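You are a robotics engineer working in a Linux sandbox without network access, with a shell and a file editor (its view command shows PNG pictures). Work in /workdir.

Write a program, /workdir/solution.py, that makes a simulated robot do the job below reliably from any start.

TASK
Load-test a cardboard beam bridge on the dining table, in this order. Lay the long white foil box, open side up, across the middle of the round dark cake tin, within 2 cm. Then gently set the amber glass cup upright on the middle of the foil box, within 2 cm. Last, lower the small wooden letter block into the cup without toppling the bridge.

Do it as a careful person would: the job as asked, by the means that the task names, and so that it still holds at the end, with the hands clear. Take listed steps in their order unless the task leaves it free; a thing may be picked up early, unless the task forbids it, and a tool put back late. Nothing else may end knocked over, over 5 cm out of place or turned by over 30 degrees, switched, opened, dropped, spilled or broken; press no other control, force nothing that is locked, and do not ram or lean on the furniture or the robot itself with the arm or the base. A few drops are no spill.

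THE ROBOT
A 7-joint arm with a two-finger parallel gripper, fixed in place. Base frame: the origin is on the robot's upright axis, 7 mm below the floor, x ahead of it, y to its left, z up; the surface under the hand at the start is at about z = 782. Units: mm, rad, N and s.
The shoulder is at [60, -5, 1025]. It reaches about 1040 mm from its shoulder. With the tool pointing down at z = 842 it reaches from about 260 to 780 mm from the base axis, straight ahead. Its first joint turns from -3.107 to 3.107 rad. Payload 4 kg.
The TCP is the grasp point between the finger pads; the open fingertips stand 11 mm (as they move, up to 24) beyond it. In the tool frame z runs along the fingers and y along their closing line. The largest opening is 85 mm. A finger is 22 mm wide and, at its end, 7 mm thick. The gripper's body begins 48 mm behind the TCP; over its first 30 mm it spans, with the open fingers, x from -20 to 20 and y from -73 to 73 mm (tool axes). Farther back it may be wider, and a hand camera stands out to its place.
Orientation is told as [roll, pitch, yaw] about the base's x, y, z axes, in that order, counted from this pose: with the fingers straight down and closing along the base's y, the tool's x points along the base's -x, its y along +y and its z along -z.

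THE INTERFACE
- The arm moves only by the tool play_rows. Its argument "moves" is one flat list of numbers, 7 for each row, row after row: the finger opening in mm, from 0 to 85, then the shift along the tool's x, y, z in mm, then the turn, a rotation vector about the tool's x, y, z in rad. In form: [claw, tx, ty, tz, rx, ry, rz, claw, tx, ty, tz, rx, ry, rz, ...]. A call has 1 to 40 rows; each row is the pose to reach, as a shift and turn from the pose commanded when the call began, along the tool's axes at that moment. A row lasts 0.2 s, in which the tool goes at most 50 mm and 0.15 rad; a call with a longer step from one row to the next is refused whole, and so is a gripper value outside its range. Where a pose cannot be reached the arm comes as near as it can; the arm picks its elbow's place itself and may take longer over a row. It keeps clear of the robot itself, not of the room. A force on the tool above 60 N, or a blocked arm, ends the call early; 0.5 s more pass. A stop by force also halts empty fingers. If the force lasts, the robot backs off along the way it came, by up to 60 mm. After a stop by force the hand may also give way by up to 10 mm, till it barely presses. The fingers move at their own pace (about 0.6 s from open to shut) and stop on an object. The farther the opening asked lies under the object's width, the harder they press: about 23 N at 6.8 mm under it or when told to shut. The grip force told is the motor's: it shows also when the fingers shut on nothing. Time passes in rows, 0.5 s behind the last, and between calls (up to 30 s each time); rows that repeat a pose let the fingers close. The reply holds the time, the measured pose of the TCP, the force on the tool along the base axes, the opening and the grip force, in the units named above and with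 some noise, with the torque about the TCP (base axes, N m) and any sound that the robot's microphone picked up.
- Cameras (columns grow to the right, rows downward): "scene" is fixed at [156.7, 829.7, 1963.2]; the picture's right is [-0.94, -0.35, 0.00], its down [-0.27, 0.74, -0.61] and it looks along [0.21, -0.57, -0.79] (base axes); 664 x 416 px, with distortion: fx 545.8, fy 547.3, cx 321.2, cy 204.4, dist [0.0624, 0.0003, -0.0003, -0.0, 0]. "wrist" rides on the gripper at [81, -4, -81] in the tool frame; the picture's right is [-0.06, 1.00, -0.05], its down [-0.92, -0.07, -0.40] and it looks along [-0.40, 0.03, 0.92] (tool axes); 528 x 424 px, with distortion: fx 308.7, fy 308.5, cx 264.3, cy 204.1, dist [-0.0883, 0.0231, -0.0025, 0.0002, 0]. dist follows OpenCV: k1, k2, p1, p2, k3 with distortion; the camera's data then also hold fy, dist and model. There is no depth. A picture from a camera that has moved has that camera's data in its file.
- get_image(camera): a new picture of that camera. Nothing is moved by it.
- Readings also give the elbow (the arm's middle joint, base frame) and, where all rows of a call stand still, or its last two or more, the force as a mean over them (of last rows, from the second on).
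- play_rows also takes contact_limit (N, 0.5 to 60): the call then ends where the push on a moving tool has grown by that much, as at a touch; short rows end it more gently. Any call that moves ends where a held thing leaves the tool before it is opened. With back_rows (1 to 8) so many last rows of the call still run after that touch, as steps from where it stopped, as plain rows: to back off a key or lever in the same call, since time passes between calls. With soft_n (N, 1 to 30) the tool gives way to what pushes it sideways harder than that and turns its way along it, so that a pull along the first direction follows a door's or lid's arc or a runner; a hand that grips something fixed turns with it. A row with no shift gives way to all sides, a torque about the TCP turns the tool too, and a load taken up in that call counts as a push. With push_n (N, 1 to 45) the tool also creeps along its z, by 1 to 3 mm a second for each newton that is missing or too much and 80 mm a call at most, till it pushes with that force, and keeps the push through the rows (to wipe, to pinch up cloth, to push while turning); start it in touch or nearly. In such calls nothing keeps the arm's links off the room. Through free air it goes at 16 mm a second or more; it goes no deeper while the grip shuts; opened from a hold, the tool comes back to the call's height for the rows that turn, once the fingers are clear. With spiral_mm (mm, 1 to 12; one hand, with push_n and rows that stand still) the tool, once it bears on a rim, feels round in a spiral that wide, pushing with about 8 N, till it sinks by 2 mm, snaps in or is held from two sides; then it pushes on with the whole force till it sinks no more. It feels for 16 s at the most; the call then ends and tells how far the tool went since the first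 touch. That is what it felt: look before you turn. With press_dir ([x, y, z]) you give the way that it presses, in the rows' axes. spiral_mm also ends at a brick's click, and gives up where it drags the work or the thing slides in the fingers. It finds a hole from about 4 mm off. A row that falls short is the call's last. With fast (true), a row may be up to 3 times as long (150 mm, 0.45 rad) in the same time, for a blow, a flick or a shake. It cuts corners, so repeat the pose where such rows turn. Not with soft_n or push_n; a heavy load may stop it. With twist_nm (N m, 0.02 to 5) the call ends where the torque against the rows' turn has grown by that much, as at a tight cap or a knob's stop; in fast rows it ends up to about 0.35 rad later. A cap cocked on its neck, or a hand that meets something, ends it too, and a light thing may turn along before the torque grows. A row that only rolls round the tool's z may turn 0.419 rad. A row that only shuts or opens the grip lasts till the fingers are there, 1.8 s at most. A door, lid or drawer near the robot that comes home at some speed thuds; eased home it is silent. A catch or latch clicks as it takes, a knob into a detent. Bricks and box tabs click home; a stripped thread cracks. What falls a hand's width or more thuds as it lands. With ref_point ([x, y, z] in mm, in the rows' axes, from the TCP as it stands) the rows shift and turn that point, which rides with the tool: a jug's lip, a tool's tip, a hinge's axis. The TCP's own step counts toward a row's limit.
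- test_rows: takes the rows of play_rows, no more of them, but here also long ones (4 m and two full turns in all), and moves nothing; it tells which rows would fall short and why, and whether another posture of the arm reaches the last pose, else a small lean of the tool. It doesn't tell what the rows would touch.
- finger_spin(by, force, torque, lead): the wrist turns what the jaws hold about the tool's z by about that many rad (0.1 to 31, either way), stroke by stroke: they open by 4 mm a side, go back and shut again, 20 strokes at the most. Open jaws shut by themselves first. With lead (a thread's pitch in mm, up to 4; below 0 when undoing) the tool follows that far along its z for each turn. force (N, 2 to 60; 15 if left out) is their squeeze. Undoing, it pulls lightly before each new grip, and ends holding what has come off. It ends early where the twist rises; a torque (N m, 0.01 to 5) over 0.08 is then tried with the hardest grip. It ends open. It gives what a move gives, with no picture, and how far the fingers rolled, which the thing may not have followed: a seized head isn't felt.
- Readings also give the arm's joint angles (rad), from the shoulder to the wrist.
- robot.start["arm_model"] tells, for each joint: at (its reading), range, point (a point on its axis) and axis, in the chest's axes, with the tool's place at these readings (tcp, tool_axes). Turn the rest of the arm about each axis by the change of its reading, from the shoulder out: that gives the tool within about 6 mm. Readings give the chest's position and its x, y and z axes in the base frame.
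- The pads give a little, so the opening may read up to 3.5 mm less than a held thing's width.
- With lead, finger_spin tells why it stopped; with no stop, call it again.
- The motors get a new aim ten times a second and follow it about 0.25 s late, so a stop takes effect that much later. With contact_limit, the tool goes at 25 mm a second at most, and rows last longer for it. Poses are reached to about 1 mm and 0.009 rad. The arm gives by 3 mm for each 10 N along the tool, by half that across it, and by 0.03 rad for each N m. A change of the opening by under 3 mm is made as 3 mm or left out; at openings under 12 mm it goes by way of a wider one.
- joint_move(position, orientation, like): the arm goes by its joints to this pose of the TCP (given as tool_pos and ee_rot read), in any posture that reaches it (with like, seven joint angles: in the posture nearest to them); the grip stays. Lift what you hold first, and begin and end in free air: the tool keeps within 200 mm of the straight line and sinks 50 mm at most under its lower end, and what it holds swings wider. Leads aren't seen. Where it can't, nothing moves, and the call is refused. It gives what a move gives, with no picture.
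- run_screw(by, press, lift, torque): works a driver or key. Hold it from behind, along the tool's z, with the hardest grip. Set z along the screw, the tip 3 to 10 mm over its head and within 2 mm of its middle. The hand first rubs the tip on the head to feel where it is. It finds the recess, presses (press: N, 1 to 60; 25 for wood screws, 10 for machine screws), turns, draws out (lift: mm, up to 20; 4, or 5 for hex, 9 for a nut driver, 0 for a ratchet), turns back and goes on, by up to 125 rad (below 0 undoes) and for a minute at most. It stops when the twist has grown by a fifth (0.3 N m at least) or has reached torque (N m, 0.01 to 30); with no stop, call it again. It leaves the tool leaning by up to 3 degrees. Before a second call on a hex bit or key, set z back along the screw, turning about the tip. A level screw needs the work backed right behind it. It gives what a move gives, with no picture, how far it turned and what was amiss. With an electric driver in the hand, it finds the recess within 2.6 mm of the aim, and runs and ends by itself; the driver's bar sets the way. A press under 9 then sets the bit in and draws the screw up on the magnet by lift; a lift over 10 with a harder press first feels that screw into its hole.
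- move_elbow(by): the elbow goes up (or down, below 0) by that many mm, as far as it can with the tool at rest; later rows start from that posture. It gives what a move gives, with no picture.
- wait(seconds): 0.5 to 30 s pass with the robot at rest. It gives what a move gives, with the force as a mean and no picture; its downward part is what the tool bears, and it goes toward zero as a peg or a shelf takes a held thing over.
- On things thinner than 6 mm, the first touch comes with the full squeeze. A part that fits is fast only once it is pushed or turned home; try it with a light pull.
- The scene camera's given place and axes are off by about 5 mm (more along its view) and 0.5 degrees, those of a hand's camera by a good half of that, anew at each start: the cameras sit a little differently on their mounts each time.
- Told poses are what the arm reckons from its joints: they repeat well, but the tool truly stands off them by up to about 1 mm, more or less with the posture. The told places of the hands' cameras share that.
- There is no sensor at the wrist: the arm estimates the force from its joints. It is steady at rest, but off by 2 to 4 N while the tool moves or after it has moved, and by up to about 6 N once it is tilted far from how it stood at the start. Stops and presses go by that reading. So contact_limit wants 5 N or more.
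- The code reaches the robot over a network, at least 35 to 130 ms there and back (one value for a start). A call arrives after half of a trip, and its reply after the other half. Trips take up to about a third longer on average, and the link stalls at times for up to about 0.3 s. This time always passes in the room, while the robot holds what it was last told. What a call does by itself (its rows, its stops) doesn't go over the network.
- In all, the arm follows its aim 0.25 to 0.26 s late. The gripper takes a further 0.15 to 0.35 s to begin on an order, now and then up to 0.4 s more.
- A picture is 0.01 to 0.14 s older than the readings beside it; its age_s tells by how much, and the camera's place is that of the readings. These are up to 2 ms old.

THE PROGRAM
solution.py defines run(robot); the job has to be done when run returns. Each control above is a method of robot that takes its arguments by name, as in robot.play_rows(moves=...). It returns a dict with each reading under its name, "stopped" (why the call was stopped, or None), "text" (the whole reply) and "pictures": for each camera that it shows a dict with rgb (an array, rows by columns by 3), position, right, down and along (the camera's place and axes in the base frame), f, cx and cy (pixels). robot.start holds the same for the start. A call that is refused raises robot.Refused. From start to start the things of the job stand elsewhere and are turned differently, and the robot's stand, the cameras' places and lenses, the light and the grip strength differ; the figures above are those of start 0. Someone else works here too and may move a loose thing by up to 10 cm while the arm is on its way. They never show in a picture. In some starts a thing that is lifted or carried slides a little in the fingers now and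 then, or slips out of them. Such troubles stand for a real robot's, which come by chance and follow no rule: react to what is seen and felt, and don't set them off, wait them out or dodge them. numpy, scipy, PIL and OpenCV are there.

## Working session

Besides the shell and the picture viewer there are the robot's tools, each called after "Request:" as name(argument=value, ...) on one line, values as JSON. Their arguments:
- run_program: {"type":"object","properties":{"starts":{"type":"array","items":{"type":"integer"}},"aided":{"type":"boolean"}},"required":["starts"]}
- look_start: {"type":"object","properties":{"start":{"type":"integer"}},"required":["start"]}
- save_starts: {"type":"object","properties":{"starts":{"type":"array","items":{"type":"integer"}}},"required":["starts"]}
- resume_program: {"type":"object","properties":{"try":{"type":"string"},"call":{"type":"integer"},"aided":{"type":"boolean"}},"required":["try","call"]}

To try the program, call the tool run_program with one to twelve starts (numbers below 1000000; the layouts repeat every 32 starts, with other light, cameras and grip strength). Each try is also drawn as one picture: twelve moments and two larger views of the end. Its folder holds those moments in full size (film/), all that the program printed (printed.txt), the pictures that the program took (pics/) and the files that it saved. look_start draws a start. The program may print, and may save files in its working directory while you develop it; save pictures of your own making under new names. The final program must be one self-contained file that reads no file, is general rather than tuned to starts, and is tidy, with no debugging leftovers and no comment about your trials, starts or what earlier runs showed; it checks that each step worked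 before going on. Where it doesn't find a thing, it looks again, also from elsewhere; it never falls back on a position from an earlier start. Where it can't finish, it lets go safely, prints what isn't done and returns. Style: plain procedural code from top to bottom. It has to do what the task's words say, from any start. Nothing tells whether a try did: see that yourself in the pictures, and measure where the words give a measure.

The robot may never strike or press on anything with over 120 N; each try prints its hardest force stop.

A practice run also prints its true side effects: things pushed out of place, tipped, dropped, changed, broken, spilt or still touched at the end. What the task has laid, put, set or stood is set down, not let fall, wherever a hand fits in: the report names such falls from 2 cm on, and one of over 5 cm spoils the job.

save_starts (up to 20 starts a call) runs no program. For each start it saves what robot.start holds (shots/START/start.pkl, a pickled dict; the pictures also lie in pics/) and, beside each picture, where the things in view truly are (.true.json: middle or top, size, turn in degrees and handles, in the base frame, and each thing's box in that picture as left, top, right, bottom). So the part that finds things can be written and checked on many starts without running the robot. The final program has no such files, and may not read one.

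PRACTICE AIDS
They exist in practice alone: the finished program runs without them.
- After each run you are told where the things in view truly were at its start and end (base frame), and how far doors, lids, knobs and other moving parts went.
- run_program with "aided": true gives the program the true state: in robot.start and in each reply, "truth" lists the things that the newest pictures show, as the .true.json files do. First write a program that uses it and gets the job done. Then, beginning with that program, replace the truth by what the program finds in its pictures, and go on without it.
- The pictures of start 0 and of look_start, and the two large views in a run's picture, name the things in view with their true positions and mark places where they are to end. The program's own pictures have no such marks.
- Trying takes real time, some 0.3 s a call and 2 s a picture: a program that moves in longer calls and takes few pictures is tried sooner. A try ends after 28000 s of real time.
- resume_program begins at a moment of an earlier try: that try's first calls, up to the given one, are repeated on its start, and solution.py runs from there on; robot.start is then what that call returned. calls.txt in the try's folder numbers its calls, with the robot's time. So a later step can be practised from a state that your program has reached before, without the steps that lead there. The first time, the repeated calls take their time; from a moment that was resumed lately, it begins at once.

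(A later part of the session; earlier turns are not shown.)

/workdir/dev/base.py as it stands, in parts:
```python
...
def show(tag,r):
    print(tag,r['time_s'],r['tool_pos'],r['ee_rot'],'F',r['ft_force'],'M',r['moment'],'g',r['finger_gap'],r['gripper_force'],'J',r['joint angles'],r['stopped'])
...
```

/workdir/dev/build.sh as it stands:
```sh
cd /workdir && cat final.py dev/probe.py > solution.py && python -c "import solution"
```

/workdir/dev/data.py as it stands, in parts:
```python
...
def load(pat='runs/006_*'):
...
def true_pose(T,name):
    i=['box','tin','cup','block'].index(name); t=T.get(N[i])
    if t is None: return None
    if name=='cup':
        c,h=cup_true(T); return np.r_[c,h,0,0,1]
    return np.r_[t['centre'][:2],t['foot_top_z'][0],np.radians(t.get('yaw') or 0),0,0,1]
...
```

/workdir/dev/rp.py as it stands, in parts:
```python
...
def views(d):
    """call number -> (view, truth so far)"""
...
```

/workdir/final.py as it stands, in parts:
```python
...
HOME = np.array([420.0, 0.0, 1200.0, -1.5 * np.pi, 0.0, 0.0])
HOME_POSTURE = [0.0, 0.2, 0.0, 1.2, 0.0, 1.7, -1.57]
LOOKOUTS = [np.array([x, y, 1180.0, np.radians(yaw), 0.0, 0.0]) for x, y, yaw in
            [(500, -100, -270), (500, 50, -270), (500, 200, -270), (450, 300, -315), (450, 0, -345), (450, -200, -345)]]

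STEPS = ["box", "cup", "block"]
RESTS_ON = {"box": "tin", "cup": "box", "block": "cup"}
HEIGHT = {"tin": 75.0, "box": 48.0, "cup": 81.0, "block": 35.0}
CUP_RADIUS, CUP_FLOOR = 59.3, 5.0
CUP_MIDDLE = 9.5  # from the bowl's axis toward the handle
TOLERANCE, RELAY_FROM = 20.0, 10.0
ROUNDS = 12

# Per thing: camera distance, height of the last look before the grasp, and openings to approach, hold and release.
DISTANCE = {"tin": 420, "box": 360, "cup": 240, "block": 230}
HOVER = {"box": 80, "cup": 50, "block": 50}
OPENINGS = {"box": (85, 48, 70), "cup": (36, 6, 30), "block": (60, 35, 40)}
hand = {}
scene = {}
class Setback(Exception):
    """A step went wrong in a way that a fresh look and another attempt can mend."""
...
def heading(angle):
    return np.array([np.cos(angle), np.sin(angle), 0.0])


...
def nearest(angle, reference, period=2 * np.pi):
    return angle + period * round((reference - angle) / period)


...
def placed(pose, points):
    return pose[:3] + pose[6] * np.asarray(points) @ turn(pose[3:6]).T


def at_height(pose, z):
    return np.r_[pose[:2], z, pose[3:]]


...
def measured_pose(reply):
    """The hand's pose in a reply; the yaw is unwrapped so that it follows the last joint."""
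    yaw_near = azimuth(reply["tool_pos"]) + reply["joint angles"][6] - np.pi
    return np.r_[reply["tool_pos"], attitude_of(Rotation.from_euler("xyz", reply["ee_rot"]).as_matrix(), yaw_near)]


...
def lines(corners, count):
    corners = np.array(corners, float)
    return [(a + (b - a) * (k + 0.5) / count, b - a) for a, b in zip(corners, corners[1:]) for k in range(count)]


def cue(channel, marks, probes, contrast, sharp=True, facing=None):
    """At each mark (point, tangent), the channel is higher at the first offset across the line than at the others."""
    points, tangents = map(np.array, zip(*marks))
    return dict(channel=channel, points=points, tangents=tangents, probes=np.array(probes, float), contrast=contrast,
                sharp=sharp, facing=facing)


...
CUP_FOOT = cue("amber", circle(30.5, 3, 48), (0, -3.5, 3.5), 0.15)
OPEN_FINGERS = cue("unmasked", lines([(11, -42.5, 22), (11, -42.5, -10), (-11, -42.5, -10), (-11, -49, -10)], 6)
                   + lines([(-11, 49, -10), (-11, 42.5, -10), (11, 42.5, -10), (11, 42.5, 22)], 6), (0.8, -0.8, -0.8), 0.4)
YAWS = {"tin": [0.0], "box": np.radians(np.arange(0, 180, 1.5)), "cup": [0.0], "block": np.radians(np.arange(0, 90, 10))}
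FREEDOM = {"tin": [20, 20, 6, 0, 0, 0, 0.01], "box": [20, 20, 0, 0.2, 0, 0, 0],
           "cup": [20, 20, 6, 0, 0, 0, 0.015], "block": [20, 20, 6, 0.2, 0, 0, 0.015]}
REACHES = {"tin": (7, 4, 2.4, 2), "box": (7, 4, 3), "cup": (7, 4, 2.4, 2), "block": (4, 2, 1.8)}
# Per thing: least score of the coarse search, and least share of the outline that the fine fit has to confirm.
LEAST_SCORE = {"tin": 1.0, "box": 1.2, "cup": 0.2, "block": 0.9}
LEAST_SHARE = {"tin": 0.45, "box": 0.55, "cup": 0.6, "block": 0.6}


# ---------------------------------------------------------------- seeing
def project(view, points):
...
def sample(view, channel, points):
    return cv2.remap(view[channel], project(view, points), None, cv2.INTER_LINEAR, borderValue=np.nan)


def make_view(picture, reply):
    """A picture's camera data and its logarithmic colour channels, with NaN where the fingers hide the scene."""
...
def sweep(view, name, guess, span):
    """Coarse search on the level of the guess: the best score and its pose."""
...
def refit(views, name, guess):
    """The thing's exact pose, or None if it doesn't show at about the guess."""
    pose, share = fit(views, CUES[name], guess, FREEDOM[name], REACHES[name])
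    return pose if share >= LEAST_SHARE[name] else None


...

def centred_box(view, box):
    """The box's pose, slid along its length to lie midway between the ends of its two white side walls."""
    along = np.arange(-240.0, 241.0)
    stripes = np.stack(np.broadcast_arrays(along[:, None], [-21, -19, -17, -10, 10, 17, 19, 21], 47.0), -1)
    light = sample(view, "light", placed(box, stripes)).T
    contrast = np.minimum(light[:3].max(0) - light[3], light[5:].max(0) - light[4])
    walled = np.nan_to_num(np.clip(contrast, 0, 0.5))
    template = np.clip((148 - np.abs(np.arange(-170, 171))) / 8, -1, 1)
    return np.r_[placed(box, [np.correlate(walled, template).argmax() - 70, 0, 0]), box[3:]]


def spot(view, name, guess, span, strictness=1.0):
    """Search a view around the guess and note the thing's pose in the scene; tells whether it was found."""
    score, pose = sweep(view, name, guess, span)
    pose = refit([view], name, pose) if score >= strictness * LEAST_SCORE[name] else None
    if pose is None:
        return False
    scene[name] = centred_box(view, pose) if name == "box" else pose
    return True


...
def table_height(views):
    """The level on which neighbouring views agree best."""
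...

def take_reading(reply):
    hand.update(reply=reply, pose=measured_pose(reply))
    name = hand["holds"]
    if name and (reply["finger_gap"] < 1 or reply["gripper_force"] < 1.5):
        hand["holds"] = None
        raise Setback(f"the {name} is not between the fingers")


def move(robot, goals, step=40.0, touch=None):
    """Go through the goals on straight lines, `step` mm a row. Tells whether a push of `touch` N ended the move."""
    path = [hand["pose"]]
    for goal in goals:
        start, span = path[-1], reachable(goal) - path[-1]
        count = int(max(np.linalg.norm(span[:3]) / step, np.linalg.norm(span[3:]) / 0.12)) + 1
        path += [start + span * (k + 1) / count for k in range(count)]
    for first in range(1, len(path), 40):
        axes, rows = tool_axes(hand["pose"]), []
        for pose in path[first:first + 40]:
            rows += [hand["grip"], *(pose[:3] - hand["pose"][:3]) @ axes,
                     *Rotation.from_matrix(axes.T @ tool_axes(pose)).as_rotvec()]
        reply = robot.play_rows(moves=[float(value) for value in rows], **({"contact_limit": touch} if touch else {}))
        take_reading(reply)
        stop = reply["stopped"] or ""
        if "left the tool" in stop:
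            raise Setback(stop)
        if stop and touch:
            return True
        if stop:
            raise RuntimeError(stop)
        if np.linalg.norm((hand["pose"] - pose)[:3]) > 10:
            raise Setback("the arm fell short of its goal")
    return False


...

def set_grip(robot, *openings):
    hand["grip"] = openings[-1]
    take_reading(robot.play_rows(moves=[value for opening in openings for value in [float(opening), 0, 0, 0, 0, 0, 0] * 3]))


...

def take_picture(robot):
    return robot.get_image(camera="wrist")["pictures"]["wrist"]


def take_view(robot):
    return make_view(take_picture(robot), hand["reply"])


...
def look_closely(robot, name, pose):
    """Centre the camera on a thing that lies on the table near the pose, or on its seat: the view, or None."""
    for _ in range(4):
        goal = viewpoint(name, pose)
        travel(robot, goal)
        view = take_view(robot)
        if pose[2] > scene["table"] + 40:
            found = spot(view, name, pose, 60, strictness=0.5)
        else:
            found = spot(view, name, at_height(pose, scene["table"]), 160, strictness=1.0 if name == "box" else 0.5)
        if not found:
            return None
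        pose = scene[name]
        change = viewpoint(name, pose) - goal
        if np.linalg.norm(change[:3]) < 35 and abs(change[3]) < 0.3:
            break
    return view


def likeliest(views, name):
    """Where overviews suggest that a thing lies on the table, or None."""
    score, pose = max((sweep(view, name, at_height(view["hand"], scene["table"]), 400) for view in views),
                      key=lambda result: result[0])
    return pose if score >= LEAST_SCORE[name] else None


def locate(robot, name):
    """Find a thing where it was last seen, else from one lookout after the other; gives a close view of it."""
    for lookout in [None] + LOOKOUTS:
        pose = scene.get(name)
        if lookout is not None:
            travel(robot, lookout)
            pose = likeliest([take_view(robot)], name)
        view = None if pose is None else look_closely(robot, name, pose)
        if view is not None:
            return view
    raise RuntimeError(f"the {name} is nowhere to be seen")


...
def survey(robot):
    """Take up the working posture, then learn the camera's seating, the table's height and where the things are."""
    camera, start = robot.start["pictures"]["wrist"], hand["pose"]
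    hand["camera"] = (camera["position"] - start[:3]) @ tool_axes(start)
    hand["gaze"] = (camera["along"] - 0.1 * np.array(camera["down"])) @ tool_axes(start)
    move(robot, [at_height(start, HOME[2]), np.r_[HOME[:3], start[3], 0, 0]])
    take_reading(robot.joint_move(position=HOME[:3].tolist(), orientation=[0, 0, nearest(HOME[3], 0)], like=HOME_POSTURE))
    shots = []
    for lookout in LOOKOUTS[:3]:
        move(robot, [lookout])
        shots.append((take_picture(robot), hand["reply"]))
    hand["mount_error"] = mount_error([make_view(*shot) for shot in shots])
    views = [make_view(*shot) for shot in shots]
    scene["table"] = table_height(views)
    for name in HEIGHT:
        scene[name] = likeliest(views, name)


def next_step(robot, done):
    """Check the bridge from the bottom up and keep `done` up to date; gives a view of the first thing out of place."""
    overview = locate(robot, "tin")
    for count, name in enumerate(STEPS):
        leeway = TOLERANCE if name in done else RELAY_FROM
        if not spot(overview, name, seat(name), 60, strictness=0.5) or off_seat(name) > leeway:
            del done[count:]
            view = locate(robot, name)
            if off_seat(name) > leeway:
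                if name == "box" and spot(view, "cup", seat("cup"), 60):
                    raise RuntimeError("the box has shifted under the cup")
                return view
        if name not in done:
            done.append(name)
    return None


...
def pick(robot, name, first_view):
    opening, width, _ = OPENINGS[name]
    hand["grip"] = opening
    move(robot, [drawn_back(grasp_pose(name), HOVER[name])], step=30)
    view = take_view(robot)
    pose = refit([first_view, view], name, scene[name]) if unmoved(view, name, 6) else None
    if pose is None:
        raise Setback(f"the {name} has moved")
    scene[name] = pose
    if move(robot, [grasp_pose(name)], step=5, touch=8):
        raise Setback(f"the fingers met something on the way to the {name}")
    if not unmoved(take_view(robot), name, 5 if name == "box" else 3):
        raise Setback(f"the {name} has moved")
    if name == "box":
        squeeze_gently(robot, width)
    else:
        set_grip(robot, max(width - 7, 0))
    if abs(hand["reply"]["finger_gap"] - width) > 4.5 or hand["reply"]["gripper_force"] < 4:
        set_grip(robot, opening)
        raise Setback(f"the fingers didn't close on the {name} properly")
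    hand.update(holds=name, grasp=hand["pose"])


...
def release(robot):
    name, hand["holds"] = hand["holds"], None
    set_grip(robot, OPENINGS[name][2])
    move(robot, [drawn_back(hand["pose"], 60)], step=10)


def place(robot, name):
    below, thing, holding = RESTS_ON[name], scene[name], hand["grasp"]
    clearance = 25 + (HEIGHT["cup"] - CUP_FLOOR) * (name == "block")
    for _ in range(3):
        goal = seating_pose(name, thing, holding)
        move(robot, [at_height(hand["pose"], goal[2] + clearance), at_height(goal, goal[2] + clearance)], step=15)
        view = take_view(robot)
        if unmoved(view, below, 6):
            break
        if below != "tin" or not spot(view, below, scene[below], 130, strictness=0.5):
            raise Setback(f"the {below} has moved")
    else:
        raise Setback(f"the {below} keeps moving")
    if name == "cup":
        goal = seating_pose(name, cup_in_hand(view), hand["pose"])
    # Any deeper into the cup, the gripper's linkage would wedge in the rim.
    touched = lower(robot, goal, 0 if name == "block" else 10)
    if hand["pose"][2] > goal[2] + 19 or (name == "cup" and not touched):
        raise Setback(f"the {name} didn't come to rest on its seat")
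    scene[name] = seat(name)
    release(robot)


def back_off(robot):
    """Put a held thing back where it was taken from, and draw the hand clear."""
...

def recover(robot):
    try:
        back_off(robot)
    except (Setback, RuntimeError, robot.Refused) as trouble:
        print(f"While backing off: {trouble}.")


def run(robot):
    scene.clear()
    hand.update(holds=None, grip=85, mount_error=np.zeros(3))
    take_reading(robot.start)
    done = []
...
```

View /workdir/dev/out.png

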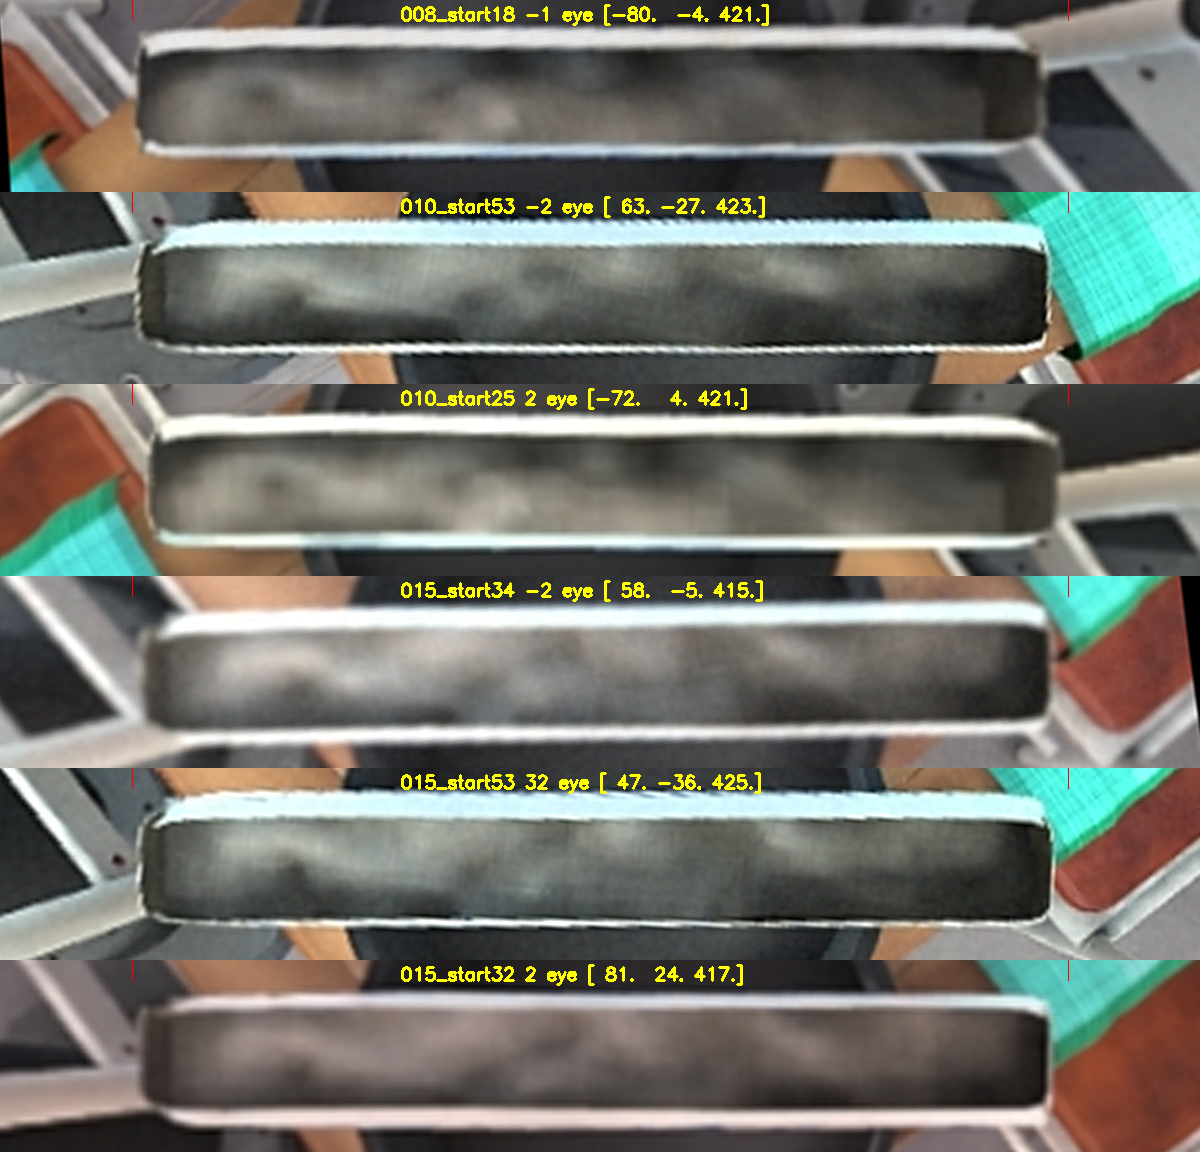

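```bash
cd /workdir && cat > dev/t15a.py <<'E'
import sys; sys.path[:0]=['/workdir','/workdir/dev']
import numpy as np, cv2, final as F, rp, glob, pickle
from multiprocessing import Pool
def one(d):
    out=[]
    for c,(v,T0) in rp.views(d).items():
        box=rp.true_pose(T0,'box'); cup=rp.true_pose(T0,'cup')
        if c<10 or v['hand'][2]<1050 or v['reply']['finger_gap']<80: continue
        u=F.project(v,F.placed(box,[[0,0,47],[-165,0,47],[165,0,47]]))
        if np.linalg.norm(u[0]-[264,175])>70 or (u<0).any() or (u>[528,424]).any(): continue
        s,p=F.sweep(v,'box',box+[7,-5,0,0,0,0,0],60); p=F.refit([v],'box',p)
        if p is not None and len(out)<8: out.append((d[14:],c,{k:v[k] for k in v if k not in('reply','amber','red','unmasked')},p,box,cup[2]>box[2]+20, box[2]>820))
    return out
ds=[d for d in sorted(glob.glob('/workdir/runs/00[78]_*')+glob.glob('/workdir/runs/01[05]_*')) if d[14:] not in('010_start29','010_start32','010_start34','010_start33','008_start14')]
with Pool(6) as P: D=sum(P.map(one,ds),[])
pickle.dump(D,open('/tmp/boxviews.pkl','wb')); print(len(D))
E
python dev/t15a.py; cat > dev/t15.py <<'E'
import sys; sys.path[:0]=['/workdir','/workdir/dev']
import numpy as np, final as F, pickle
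from final import *
D=pickle.load(open('/tmp/boxviews.pkl','rb'))
def cb(view, box, w, half=150, sig=1.5):
    along = np.arange(-240.0, 241.0)
    stripes = np.stack(np.broadcast_arrays(along[:, None], np.arange(-22, 23), 47.0), -1)
    light = sample(view, "light", placed(box, stripes)).T
    contrast = np.minimum(light[:9].max(0) - light[12], light[-9:].max(0) - light[-13])
    walled = np.nan_to_num(np.clip(contrast, 0, 0.5))
    template = np.clip((148 - np.abs(np.arange(-170, 171))) / 8, -1, 1)
    rise = np.nan_to_num(np.median(light[12:-12, 4:] - light[12:-12, :-4], 0))
    k=238+np.arange(-70,71)
    ends = gaussian_filter1d(np.clip(rise[k+half],0,0.5),sig)*gaussian_filter1d(np.clip(-rise[k-half],0,0.5),sig)
    return np.r_[placed(box, [(np.correlate(walled, template)+w*np.sqrt(ends)).argmax() - 70, 0, 0]), box[3:]]
def ev(n,f):
    E=[]
    for d,c,v,p,b,cup,tin in D:
        q=f(v,p); u=heading(b[3]); E.append(((q[:3]-b[:3])@u,(q[:3]-b[:3])@u*np.sign((v['eye']-b[:3])@u),cup,tin))
    E=np.array(E); s=''
    for m in (E[:,3]==0,(E[:,3]==1)&(E[:,2]==0),E[:,2]==1): s+=f" | n{m.sum()} {E[m,0].mean():.1f}/{E[m,1].mean():.1f} sd {E[m,0].std():.1f} max {abs(E[m,0]).max():.1f}"
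    print(n,s)
ev('old',F.centred_box)
for w in (0,10,30,100):
    for half in (149,150,151):
        ev((w,half),lambda v,p:cb(v,p,w,half))
        if w==0: break
E
python dev/t15.py
```

```text
182
old  | n45 -0.1/1.5 sd 2.4 max 5.4 | n51 0.6/0.8 sd 2.7 max 5.9 | n86 -0.3/-0.2 sd 2.3 max 5.8
(0, 149)  | n45 -0.0/1.5 sd 2.4 max 4.7 | n51 0.5/0.7 sd 2.6 max 6.9 | n86 0.2/0.2 sd 5.9 max 49.7
(10, 149)  | n45 -0.3/1.0 sd 1.9 max 3.7 | n51 -0.8/0.0 sd 1.6 max 4.7 | n86 -1.2/-0.0 sd 1.6 max 5.1
(10, 150)  | n45 -0.4/0.6 sd 1.7 max 3.6 | n51 -0.8/-0.1 sd 1.6 max 4.7 | n86 -1.2/-0.1 sd 1.6 max 5.1
(10, 151)  | n45 -0.5/0.5 sd 1.7 max 3.6 | n51 -0.8/-0.1 sd 1.6 max 4.7 | n86 -1.1/-0.1 sd 1.6 max 5.1
(30, 149)  | n45 -0.3/0.7 sd 1.7 max 3.6 | n51 -1.0/-0.0 sd 1.6 max 5.3 | n86 -1.3/0.0 sd 1.6 max 5.1
(30, 150)  | n45 -0.5/0.5 sd 1.7 max 3.6 | n51 -0.9/-0.1 sd 1.5 max 4.7 | n86 -1.2/-0.1 sd 1.6 max 5.1
(30, 151)  | n45 -0.5/0.4 sd 1.7 max 3.6 | n51 -0.9/-0.1 sd 1.5 max 4.7 | n86 -1.2/-0.1 sd 1.6 max 5.1
(100, 149)  | n45 -0.4/0.7 sd 1.7 max 3.6 | n51 -1.0/-0.1 sd 1.6 max 5.3 | n86 -1.3/0.0 sd 1.6 max 5.1
(100, 150)  | n45 -0.5/0.5 sd 1.7 max 3.6 | n51 -1.0/-0.1 sd 1.6 max 5.3 | n86 -1.3/-0.1 sd 1.6 max 5.1
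(100, 151)  | n45 -0.5/0.3 sd 1.6 max 3.6 | n51 -1.0/-0.1 sd 1.6 max 5.3 | n86 -1.3/-0.1 sd 1.7 max 5.1
```

```bash
cd /workdir && cat > dev/t16.py <<'E'
import sys; sys.path[:0]=['/workdir','/workdir/dev']
import numpy as np, final as F, pickle
from final import *
D=pickle.load(open('/tmp/boxviews.pkl','rb'))
def cb(view, box, w, comb):
    grid = np.stack(np.broadcast_arrays(np.arange(-240, 241), np.arange(-22, 23)[:, None], 47.0), -1)
    light = sample(view, "light", placed(box, grid))
    walls = np.nan_to_num(np.clip([light[:9].max(0) - light[12], light[-9:].max(0) - light[-13]], 0, 0.5))
    score = np.correlate(comb(walls,0), np.clip((148 - np.abs(np.arange(-170, 171))) / 8, -1, 1))
    rise = np.nan_to_num(np.median(light[12:-12, 4:] - light[12:-12, :-4], 0))
    ends = gaussian_filter1d(np.clip([-rise[18:159], rise[-159:-18]], 0, 0.5), 1.5)
    return np.r_[placed(box, [np.argmax(score + w * np.sqrt(ends.prod(0))) - 70, 0, 0]), box[3:]]
def ev(n,f):
    E=[]; rng=np.random.default_rng(0)
    for d,c,v,p,b,cup,tin in D:
      for k in range(6):
        p2=np.r_[placed(p,[rng.uniform(-25,25),rng.normal()*1.5*(k>0),0]),p[3]+rng.normal()*0.008*(k>0),p[4:]]
        q=f(v,p2); u=heading(b[3]); E.append(((q[:3]-b[:3])@u,k))
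    E=np.array(E); s=''
    for m in (E[:,1]==0,E[:,1]>0): s+=f" | n{m.sum()} {E[m,0].mean():.1f} sd {E[m,0].std():.1f} max {abs(E[m,0]).max():.1f} bad {(abs(E[m,0])>8).sum()}"
    print(n,s)
ev('old',F.centred_box)
for w in (0,20,50,100):
    for comb in (np.min,np.mean): ev((w,comb.__name__),lambda v,p:cb(v,p,w,comb))
E
python dev/t16.py
```

```text
old  | n182 0.0 sd 2.5 max 5.9 bad 0 | n910 1.0 sd 6.7 max 95.6 bad 42
(0, 'min')  | n182 -0.1 sd 2.5 max 6.9 bad 0 | n910 0.3 sd 4.9 max 69.6 bad 17
(0, 'mean')  | n182 0.4 sd 6.3 max 46.1 bad 3 | n910 0.8 sd 7.3 max 73.6 bad 28
(20, 'min')  | n182 -0.9 sd 1.7 max 5.5 bad 0 | n910 -0.9 sd 3.2 max 68.6 bad 3
(20, 'mean')  | n182 -0.9 sd 1.7 max 5.4 bad 0 | n910 -0.9 sd 3.7 max 71.6 bad 4
(50, 'min')  | n182 -1.0 sd 1.6 max 5.5 bad 0 | n910 -1.0 sd 2.8 max 68.6 bad 1
(50, 'mean')  | n182 -1.0 sd 1.6 max 5.5 bad 0 | n910 -1.0 sd 1.7 max 5.5 bad 0
(100, 'min')  | n182 -1.0 sd 1.7 max 5.5 bad 0 | n910 -1.0 sd 1.7 max 5.5 bad 0
(100, 'mean')  | n182 -1.0 sd 1.6 max 5.5 bad 0 | n910 -1.0 sd 1.6 max 5.5 bad 0
```

```bash
cd /workdir && cat > dev/t17.py <<'E'
import sys; sys.path[:0]=['/workdir','/workdir/dev']
import numpy as np, cv2, final as F, rp, glob
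ims=[]
for d in sorted(glob.glob('/workdir/runs/015_*'))[1:]+sorted(glob.glob('/workdir/runs/008_*'))[:7]:
    for c,(v,T0) in rp.views(d).items():
        b=rp.true_pose(T0,'block')
        if 55<v['reply']['finger_gap']<65 and v['hand'][2]<b[2]+60:
            u=F.project(v,F.placed(b,[0,0,17])); x,y=int(u[0]),int(u[1])
            ims.append(cv2.resize(cv2.getRectSubPix(v['rgb'],(150,150),(x,y)),(130,130))); break
ims=ims[:16]
cv2.imwrite('/workdir/dev/out.png',np.vstack([np.hstack(ims[:8]),np.hstack(ims[8:])])[...,::-1])
E
python dev/t17.py
```

```text
(no output)
```

View /workdir/dev/out.png

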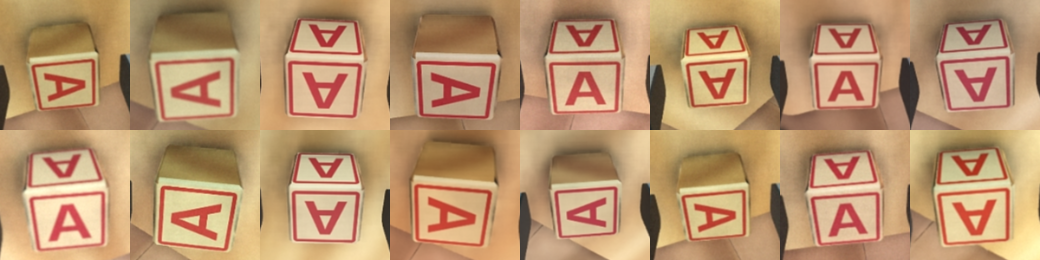

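```bash
cd /workdir && cp final.py dev/final_v3.py && python - <<'E'
s=open('final.py').read()
def rep(a,b):
    global s
    assert s.count(a)==1,(s.count(a),a)
    s=s.replace(a,b)
def between(a,b,new):
    global s
    i=s.index(a); j=s.index(b,i)
    s=s[:i]+new+s[j:]
between('LOOKOUTS =','STEPS =','''LOOKOUTS = [np.array([x, y, 1180.0, np.radians(yaw), 0.0, 0.0])
            for x, y, yaw in [(500, -100, -270), (500, 50, -270), (500, 200, -270),
                              (450, 300, -315), (450, 0, -345), (450, -200, -345)]]

''')
rep('''CUP_MIDDLE = 9.5  # from the bowl's axis toward the handle
TOLERANCE, RELAY_FROM = 20.0, 10.0
''','''CUP_MIDDLE = 11.0  # from the bowl's axis toward the handle
TOLERANCE = 20.0  # how far a thing may end off its seat
RELAY_FROM = 9.0  # a thing that has just been laid farther off than this is laid again
''')
rep('''# Per thing: camera distance, height of the last look before the grasp, and openings to approach, hold and release.
''','''# Per thing: camera distance for a close look, height of the last look before the grasp,
# and the fingers' gap on the way in, on the thing and on the way out.
''')
between('OPEN_FINGERS =','# Per thing: least score','''OPEN_FINGERS = cue("unmasked", lines([(11, -42.5, 22), (11, -42.5, -10), (-11, -42.5, -10), (-11, -49, -10)], 6)
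                   + lines([(-11, 49, -10), (-11, 42.5, -10), (11, 42.5, -10), (11, 42.5, 22)], 6),
                   (0.8, -0.8, -0.8), 0.4)
# Per thing: the yaws that the coarse search tries, how far the fine fit may change each entry of the pose,
# and how far it looks for the outline in each of its passes.
YAWS = {"tin": [0.0], "box": np.radians(np.arange(0, 180, 1.5)),
        "cup": [0.0], "block": np.radians(np.arange(0, 90, 10))}
FREEDOM = {"tin": [20, 20, 6, 0, 0, 0, 0.01], "box": [20, 20, 0, 0.2, 0, 0, 0],
           "cup": [20, 20, 6, 0, 0, 0, 0.015], "block": [20, 20, 6, 0.2, 0, 0, 0.015]}
REACHES = {"tin": (7, 4, 2.4, 2), "box": (7, 4, 3), "cup": (7, 4, 2.4, 2), "block": (4, 2, 1.8)}
''')
between('def centred_box','def spot','''def centred_box(view, box):
    """The box's pose, slid along its length to where its white side walls and both ends of its dark inside show."""
    grid = np.stack(np.broadcast_arrays(np.arange(-240, 241), np.arange(-22, 23)[:, None], 47.0), -1)
    light = sample(view, "light", placed(box, grid))
    walls = np.nan_to_num(np.clip([light[:9].max(0) - light[12], light[-9:].max(0) - light[-13]], 0, 0.5))
    walled = np.correlate(walls.mean(0), np.clip((148 - np.abs(np.arange(-170, 171))) / 8, -1, 1))
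    rise = np.nan_to_num(np.median(light[12:-12, 4:] - light[12:-12, :-4], 0))
    slides = np.arange(-70, 71)
    middles = len(rise) // 2 + slides
    ends = gaussian_filter1d(np.clip([-rise[middles - 150], rise[middles + 150]], 0, 0.5), 1.5)
    slide = slides[np.argmax(walled / 100 + np.sqrt(ends.prod(0)))]
    return np.r_[placed(box, [slide, 0, 0]), box[3:]]


''')
between('def take_reading','def move','''def take_reading(reply):
    hand.update(reply=reply, pose=measured_pose(reply))


def gripping(name):
    reply = hand["reply"]
    return reply["gripper_force"] > 4 and abs(reply["finger_gap"] - OPENINGS[name][1]) < 4.8


def check_hold(robot):
    """Raise a setback if the held thing has slipped, after feeling whether it is still between the fingers."""
    name = hand["holds"]
    if name and ("left the tool" in (hand["reply"]["stopped"] or "") or not gripping(name)):
        take_reading(robot.wait(seconds=0.5))
        if hand["reply"]["gripper_force"] < 2 or hand["reply"]["finger_gap"] < 1:
            hand["holds"] = None
        raise Setback(f"the {name} slipped {'in' if hand['holds'] else 'out of'} the fingers")


''')
between('''        reply = robot.play_rows(moves=[float(value) for value in rows]''','''        if np.linalg.norm((hand["pose"] - pose)''','''        limit = {"contact_limit": touch} if touch else {}
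        take_reading(robot.play_rows(moves=[float(value) for value in rows], **limit))
        check_hold(robot)
        stop = hand["reply"]["stopped"]
        if stop and touch:
            return True
        if stop:
            raise Setback(stop) if "left the tool" in stop else RuntimeError(stop)
''')
between('def set_grip','def take_picture','''def set_grip(robot, opening):
    hand["grip"] = opening
    take_reading(robot.play_rows(moves=[opening, 0, 0, 0, 0, 0, 0]))


def squeeze_gently(robot, width):
    """Shut on cardboard from close by, a little further each time, until it is firmly held."""
    for squeeze in range(4, 9):
        set_grip(robot, width + 5)
        set_grip(robot, width - squeeze)
        if hand["reply"]["gripper_force"] >= 11:
            return


''')
rep('''        view = take_view(robot)
        if pose[2] > scene["table"] + 40:''','''        view = take_view(robot)
        scene["views"].append(view)
        if pose[2] > scene["table"] + 40:''')
rep('''"""Where overviews suggest''','''"""Where the views suggest''')
rep('''        pose = scene.get(name)
        if lookout is not None:
            travel''','''        if lookout is None:
            pose = scene[name] if name in scene else likeliest(scene["views"], name)
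        else:
            travel''')
rep('''then learn the camera's seating, the table's height and where the things are."""''','''then look over the table and learn its height and the camera's seating."""''')
rep('''    take_reading(robot.joint_move(position=HOME[:3].tolist(), orientation=[0, 0, nearest(HOME[3], 0)], like=HOME_POSTURE))''',
'''    take_reading(robot.joint_move(position=HOME[:3].tolist(), orientation=[0, 0, nearest(HOME[3], 0)],
                                  like=HOME_POSTURE))''')
between('''    views = [make_view(*shot) for shot in shots]''','def next_step','''    scene["views"] = [make_view(*shot) for shot in shots]
    scene["table"] = table_height(scene["views"])


''')
rep('''    if abs(hand["reply"]["finger_gap"] - width) > 4.5 or hand["reply"]["gripper_force"] < 4:''','''    if not gripping(name):''')
rep('''(name == "cup" and not touched):''','''not (touched or name == "block"):''')
between('def recover','def run','''def recover(robot):
    for _ in range(3):
        try:
            back_off(robot)
        except (Setback, RuntimeError, robot.Refused) as trouble:
            print(f"While backing off: {trouble}.")
        if not hand["holds"]:
            return


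''')
open('final.py','w').write(s)
E
awk 'length>120{print FILENAME": "FNR}' final.py; sh dev/build.sh
cat > dev/t18.py <<'E'
import sys; sys.path[:0]=['/workdir','/workdir/dev']
import numpy as np, final as F, rp, glob, pickle, time
from multiprocessing import Pool
def one(d):
    V=rp.views(d); vs=list(V.values()); table=F.table_height([v for v,_ in vs[:3]]); s=d[14:]
    for name in ('box','cup','block'):
        t0=rp.true_pose(vs[2][1],name); good=[0];bad=[0]; n=0
        for v,T in vs:
            if v['reply']['finger_gap']<80 or v['hand'][2]<table+130: continue
            t=rp.true_pose(T,name)
            u=F.project(v,F.placed(t,F.HEIGHT[name]*F.UP))
            if np.linalg.norm(t[:3]-t0[:3])>10 or (n>3 and abs(np.linalg.norm(v['eye']-t[:3]-F.HEIGHT[name]*F.UP)-F.DISTANCE[name])<15 and np.linalg.norm(u-[264,175])<40): break
            sc,p=F.sweep(v,name,F.at_height(v['hand'],table),400); n+=1
            (good if np.linalg.norm(p[:2]-t[:2])<(70 if name=='box' else 20) else bad).append(sc)
        s+=f" {name} n{n} {max(good):.2f}/{max(bad):.2f}"
    return s
with Pool(6) as P: print('\n'.join(P.map(one,sorted(glob.glob('/workdir/runs/008_*')+glob.glob('/workdir/runs/015_*')[:]))))
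E
time python dev/t18.py
```

```text
008_start14 box n4 1.88/0.91 cup n6 0.81/0.11 block n8 1.75/0.00
008_start15 box n4 1.77/0.93 cup n6 0.75/0.07 block n8 1.41/0.92
008_start16 box n4 1.79/0.88 cup n8 0.96/0.09 block n11 1.56/0.63
008_start17 box n4 1.68/0.92 cup n6 0.73/0.08 block n8 1.38/0.00
008_start18 box n4 1.81/0.93 cup n7 0.83/0.11 block n10 1.40/0.00
008_start19 box n4 1.87/0.92 cup n6 0.75/0.09 block n8 1.46/0.88
008_start20 box n4 1.82/1.11 cup n6 0.77/0.07 block n9 1.50/0.00
008_start21 box n4 1.91/1.15 cup n6 0.83/0.08 block n20 1.32/1.08
008_start22 box n4 1.92/0.85 cup n6 0.75/0.11 block n19 1.83/0.91
008_start23 box n4 1.88/0.89 cup n8 0.87/0.10 block n10 1.78/0.55
008_start24 box n4 1.97/0.94 cup n6 0.71/0.11 block n8 1.82/0.90
008_start27 box n4 1.66/0.85 cup n6 0.83/0.10 block n8 1.66/0.00
015_start14 box n4 1.88/0.89 cup n37 0.94/0.10 block n37 1.68/0.00
015_start16 box n4 1.80/0.87 cup n6 0.79/0.10 block n8 1.66/0.00
015_start21 box n4 1.89/1.15 cup n6 0.82/0.08 block n8 1.49/1.01
015_start22 box n4 1.92/0.88 cup n6 0.82/0.11 block n8 1.81/0.00
015_start23 box n4 1.87/0.89 cup n6 0.84/0.10 block n8 1.82/0.00
015_start27 box n4 1.66/0.84 cup n6 0.86/0.10 block n8 1.71/0.00
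015_start29 box n6 1.88/1.15 cup n8 0.76/0.09 block n10 1.50/0.54
015_start32 box n4 1.87/0.89 cup n6 0.73/0.06 block n8 1.34/0.00
015_start33 box n4 1.82/0.91 cup n6 0.68/0.07 block n8 1.69/0.87
015_start34 box n4 1.81/0.98 cup n6 0.87/0.06 block n8 1.44/0.94
015_start53 box n4 1.98/0.00 cup n6 0.90/0.12 block n8 1.67/0.00
015_start54 box n4 1.91/0.89 cup n8 0.91/0.10 block n10 1.67/0.00
real	1m26.861s
user	2m43.533s
sys	0m4.830s
```

Request:
run_program(starts=[14,100,101,102,103,104,105,106,107,108,109,110], aided=true)

```text
start 14: the program ran to its end; ended at 161 s after 72 calls; force stops 0; side effects: none; picture: runs/019_start14/film.png
truly, at the start (base frame, mm): kitchen foil box middle [544.0, 74.0, 801.0], turned -101.0 degrees; cake tin middle [527.0, 439.0, 809.0], turned 180.0 degrees; ribbed glass cup middle [687.0, -17.0, 818.0], turned -102.0 degrees; letter block middle [660.0, 184.0, 795.0], turned 120.0 degrees; wooden place mat middle [620.0, 90.0, 775.0], turned -84.0 degrees
truly, at the end (base frame, mm): kitchen foil box middle [528.0, 441.0, 871.0], turned 43.0 degrees; cake tin middle [527.0, 439.0, 809.0], turned 180.0 degrees; ribbed glass cup middle [531.0, 448.0, 936.0], turned 43.0 degrees; letter block middle [516.0, 439.0, 917.0], turned 132.0 degrees

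start 100: the program ran to its end; ended at 139 s after 59 calls; force stops 0; side effects: none; picture: runs/019_start100/film.png
truly, at the start (base frame, mm): kitchen foil box middle [523.0, -18.0, 802.0], turned -113.0 degrees; cake tin middle [596.0, 377.0, 810.0], turned -2.0 degrees; ribbed glass cup middle [669.0, -114.0, 819.0], turned -108.0 degrees; letter block middle [636.0, 99.0, 796.0], turned -29.0 degrees; wooden place mat middle [606.0, 7.0, 776.0], turned -90.0 degrees
truly, at the end (base frame, mm): kitchen foil box middle [598.0, 377.0, 872.0], turned 36.0 degrees; cake tin middle [596.0, 377.0, 810.0], turned -2.0 degrees; ribbed glass cup middle [603.0, 380.0, 937.0], turned 38.0 degrees; letter block middle [587.0, 370.0, 918.0], turned 38.0 degrees
truly, parts that move: right table leaf slides from 0 (shut) to 250 (open) mm: 0 at the start, 0 to 0 on the way, 0 at the end; left table leaf slides from 0 (shut) to 250 (open) mm: 0 at the start, 0 to 0 on the way, 0 at the end

start 101: the program ran to its end; ended at 138 s after 64 calls; force stops 0; side effects: none; picture: runs/019_start101/film.png
truly, at the start (base frame, mm): kitchen foil box middle [489.0, -31.0, 799.0], turned -81.0 degrees; cake tin middle [541.0, 331.0, 807.0], turned -61.0 degrees; ribbed glass cup middle [616.0, -146.0, 816.0], turned -111.0 degrees; letter block middle [612.0, 72.0, 793.0], turned 122.0 degrees; wooden place mat middle [562.0, -20.0, 772.0], turned -93.0 degrees
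truly, at the end (base frame, mm): kitchen foil box middle [543.0, 337.0, 869.0], turned 35.0 degrees; cake tin middle [541.0, 331.0, 807.0], turned -61.0 degrees; ribbed glass cup middle [546.0, 343.0, 934.0], turned 36.0 degrees; letter block middle [531.0, 333.0, 915.0], turned 126.0 degrees
truly, parts that move: left table leaf slides from 0 (shut) to 250 (open) mm: 0 at the start, 0 to 0 on the way, 0 at the end

start 102: the program ran to its end; ended at 147 s after 69 calls; force stops 0; side effects: none; picture: runs/019_start102/film.png
truly, at the start (base frame, mm): kitchen foil box middle [469.0, -69.0, 804.0], turned -96.0 degrees; cake tin middle [569.0, 296.0, 813.0], turned 169.0 degrees; ribbed glass cup middle [595.0, -176.0, 821.0], turned -114.0 degrees; letter block middle [590.0, 9.0, 798.0], turned -62.0 degrees
truly, at the end (base frame, mm): kitchen foil box middle [571.0, 297.0, 874.0], turned 31.0 degrees; cake tin middle [569.0, 296.0, 813.0], turned 169.0 degrees; ribbed glass cup middle [577.0, 302.0, 939.0], turned 32.0 degrees; letter block middle [564.0, 295.0, 921.0], turned -6.0 degrees
truly, parts that move: left table leaf slides from 0 (shut) to 250 (open) mm: 0 at the start, 0 to 0 on the way, 0 at the end

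start 103: the program ran to its end; ended at 142 s after 67 calls; force stops 0; side effects: none; picture: runs/019_start103/film.png
truly, at the start (base frame, mm): kitchen foil box middle [541.0, 89.0, 799.0], turned -102.0 degrees; cake tin middle [528.0, 458.0, 808.0], turned 118.0 degrees; ribbed glass cup middle [704.0, 10.0, 816.0], turned -101.0 degrees; letter block middle [651.0, 204.0, 793.0], turned 71.0 degrees; malt vinegar bottle middle [572.0, -213.0, 874.0], turned -75.0 degrees
truly, at the end (base frame, mm): kitchen foil box middle [529.0, 462.0, 869.0], turned 45.0 degrees; cake tin middle [528.0, 458.0, 808.0], turned 118.0 degrees; ribbed glass cup middle [532.0, 470.0, 934.0], turned 48.0 degrees; letter block middle [520.0, 457.0, 916.0], turned 138.0 degrees
truly, parts that move: left table leaf slides from 0 (shut) to 250 (open) mm: 0 at the start, 0 to 0 on the way, 0 at the end

start 104: the program ran to its end; ended at 51 s after 27 calls; force stops 0; side effects: none; picture: runs/019_start104/film.png
truly, at the start (base frame, mm): kitchen foil box middle [534.0, -88.0, 803.0], turned -110.0 degrees; cake tin middle [651.0, 283.0, 812.0], turned -94.0 degrees; ribbed glass cup middle [660.0, -187.0, 820.0], turned -114.0 degrees; letter block middle [668.0, 12.0, 796.0], turned 7.0 degrees; wooden place mat middle [611.0, -74.0, 776.0], turned -96.0 degrees
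truly, at the end (base frame, mm): kitchen foil box middle [534.0, -88.0, 803.0], turned -110.0 degrees; cake tin middle [651.0, 283.0, 812.0], turned -94.0 degrees; ribbed glass cup middle [660.0, -187.0, 820.0], turned -114.0 degrees; letter block middle [668.0, 12.0, 796.0], turned 7.0 degrees

start 105: the program ran to its end; ended at 134 s after 58 calls; force stops 0; side effects: letter block was dropped, not set down; picture: runs/019_start105/film.png
truly, at the start (base frame, mm): kitchen foil box middle [525.0, 55.0, 796.0], turned -98.0 degrees; cake tin middle [573.0, 426.0, 804.0], turned -82.0 degrees; ribbed glass cup middle [662.0, -45.0, 813.0], turned -107.0 degrees; letter block middle [635.0, 166.0, 789.0], turned 38.0 degrees; wooden place mat middle [600.0, 68.0, 769.0], turned -89.0 degrees
truly, at the end (base frame, mm): kitchen foil box middle [575.0, 428.0, 866.0], turned 40.0 degrees; cake tin middle [573.0, 426.0, 804.0], turned -82.0 degrees; ribbed glass cup middle [580.0, 436.0, 931.0], turned 41.0 degrees; letter block middle [569.0, 426.0, 912.0], turned 81.0 degrees
truly, parts that move: left table leaf slides from 0 (shut) to 250 (open) mm: 0 at the start, 0 to 0 on the way, 0 at the end

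start 106: the program ran to its end; ended at 140 s after 63 calls; force stops 0; side effects: none; picture: runs/019_start106/film.png
truly, at the start (base frame, mm): kitchen foil box middle [512.0, -85.0, 797.0], turned -99.0 degrees; cake tin middle [539.0, 317.0, 805.0], turned 174.0 degrees; ribbed glass cup middle [635.0, -185.0, 814.0], turned -113.0 degrees; letter block middle [633.0, 6.0, 791.0], turned 117.0 degrees
truly, at the end (base frame, mm): kitchen foil box middle [541.0, 319.0, 867.0], turned 34.0 degrees; cake tin middle [539.0, 317.0, 805.0], turned 174.0 degrees; ribbed glass cup middle [546.0, 324.0, 932.0], turned 33.0 degrees; letter block middle [532.0, 316.0, 913.0], turned 122.0 degrees
truly, parts that move: right table leaf slides from 0 (shut) to 250 (open) mm: 0 at the start, 0 to 0 on the way, 0 at the end; left table leaf slides from 0 (shut) to 250 (open) mm: 0 at the start, 0 to 0 on the way, 0 at the end

start 107: the program ran to its end; ended at 194 s after 79 calls; force stops 0; side effects: none; picture: runs/019_start107/film.png
truly, at the start (base frame, mm): kitchen foil box middle [487.0, 14.0, 812.0], turned -84.0 degrees; cake tin middle [475.0, 395.0, 820.0], turned -25.0 degrees; ribbed glass cup middle [617.0, -73.0, 829.0], turned -105.0 degrees; letter block middle [601.0, 126.0, 805.0], turned 50.0 degrees; wooden place mat middle [557.0, 36.0, 785.0], turned -87.0 degrees
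truly, at the end (base frame, mm): kitchen foil box middle [479.0, 395.0, 881.0], turned 43.0 degrees; cake tin middle [475.0, 395.0, 820.0], turned -25.0 degrees; ribbed glass cup middle [485.0, 400.0, 946.0], turned 44.0 degrees; letter block middle [472.0, 387.0, 928.0], turned 134.0 degrees
truly, parts that move: left table leaf slides from 0 (shut) to 250 (open) mm: 0 at the start, 0 to 0 on the way, 0 at the end

start 108: the program ran to its end; ended at 134 s after 59 calls; force stops 0; side effects: none; picture: runs/019_start108/film.png
truly, at the start (base frame, mm): kitchen foil box middle [554.0, -26.0, 803.0], turned -100.0 degrees; cake tin middle [571.0, 352.0, 811.0], turned -17.0 degrees; ribbed glass cup middle [677.0, -122.0, 820.0], turned -108.0 degrees; letter block middle [673.0, 83.0, 796.0], turned 52.0 degrees; preserve jar middle [583.0, -328.0, 838.0], turned 178.0 degrees; wooden place mat middle [622.0, -13.0, 776.0], turned -90.0 degrees
truly, at the end (base frame, mm): kitchen foil box middle [573.0, 356.0, 872.0], turned 35.0 degrees; cake tin middle [571.0, 352.0, 811.0], turned -17.0 degrees; ribbed glass cup middle [575.0, 363.0, 937.0], turned 38.0 degrees; letter block middle [559.0, 352.0, 919.0], turned 128.0 degrees
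truly, parts that move: left table leaf slides from 0 (shut) to 250 (open) mm: 0 at the start, 0 to 0 on the way, 0 at the end

start 109: the program ran to its end; ended at 192 s after 93 calls; force stops 0; side effects: none; picture: runs/019_start109/film.png
truly, at the start (base frame, mm): kitchen foil box middle [552.0, 20.0, 798.0], turned -101.0 degrees; cake tin middle [589.0, 414.0, 806.0], turned 162.0 degrees; ribbed glass cup middle [686.0, -70.0, 815.0], turned -108.0 degrees; letter block middle [678.0, 132.0, 791.0], turned 47.0 degrees
truly, at the end (base frame, mm): kitchen foil box middle [594.0, 414.0, 868.0], turned 37.0 degrees; cake tin middle [589.0, 414.0, 806.0], turned 162.0 degrees; ribbed glass cup middle [601.0, 418.0, 933.0], turned 38.0 degrees; letter block middle [587.0, 406.0, 914.0], turned 36.0 degrees
truly, parts that move: right table leaf slides from 0 (shut) to 250 (open) mm: 0 at the start, 0 to 0 on the way, 0 at the end

start 110: the program ran to its end; ended at 139 s after 59 calls; force stops 0; side effects: none; picture: runs/019_start110/film.png
truly, at the start (base frame, mm): kitchen foil box middle [544.0, 74.0, 801.0], turned -101.0 degrees; cake tin middle [527.0, 439.0, 809.0], turned 180.0 degrees; ribbed glass cup middle [687.0, -17.0, 818.0], turned -102.0 degrees; letter block middle [660.0, 184.0, 795.0], turned 120.0 degrees
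truly, at the end (base frame, mm): kitchen foil box middle [527.0, 439.0, 871.0], turned 43.0 degrees; cake tin middle [527.0, 439.0, 809.0], turned 180.0 degrees; ribbed glass cup middle [531.0, 443.0, 936.0], turned 43.0 degrees; letter block middle [517.0, 431.0, 917.0], turned 134.0 degrees
truly, parts that move: left table leaf slides from 0 (shut) to 250 (open) mm: 0 at the start, 0 to 0 on the way, 0 at the end
```

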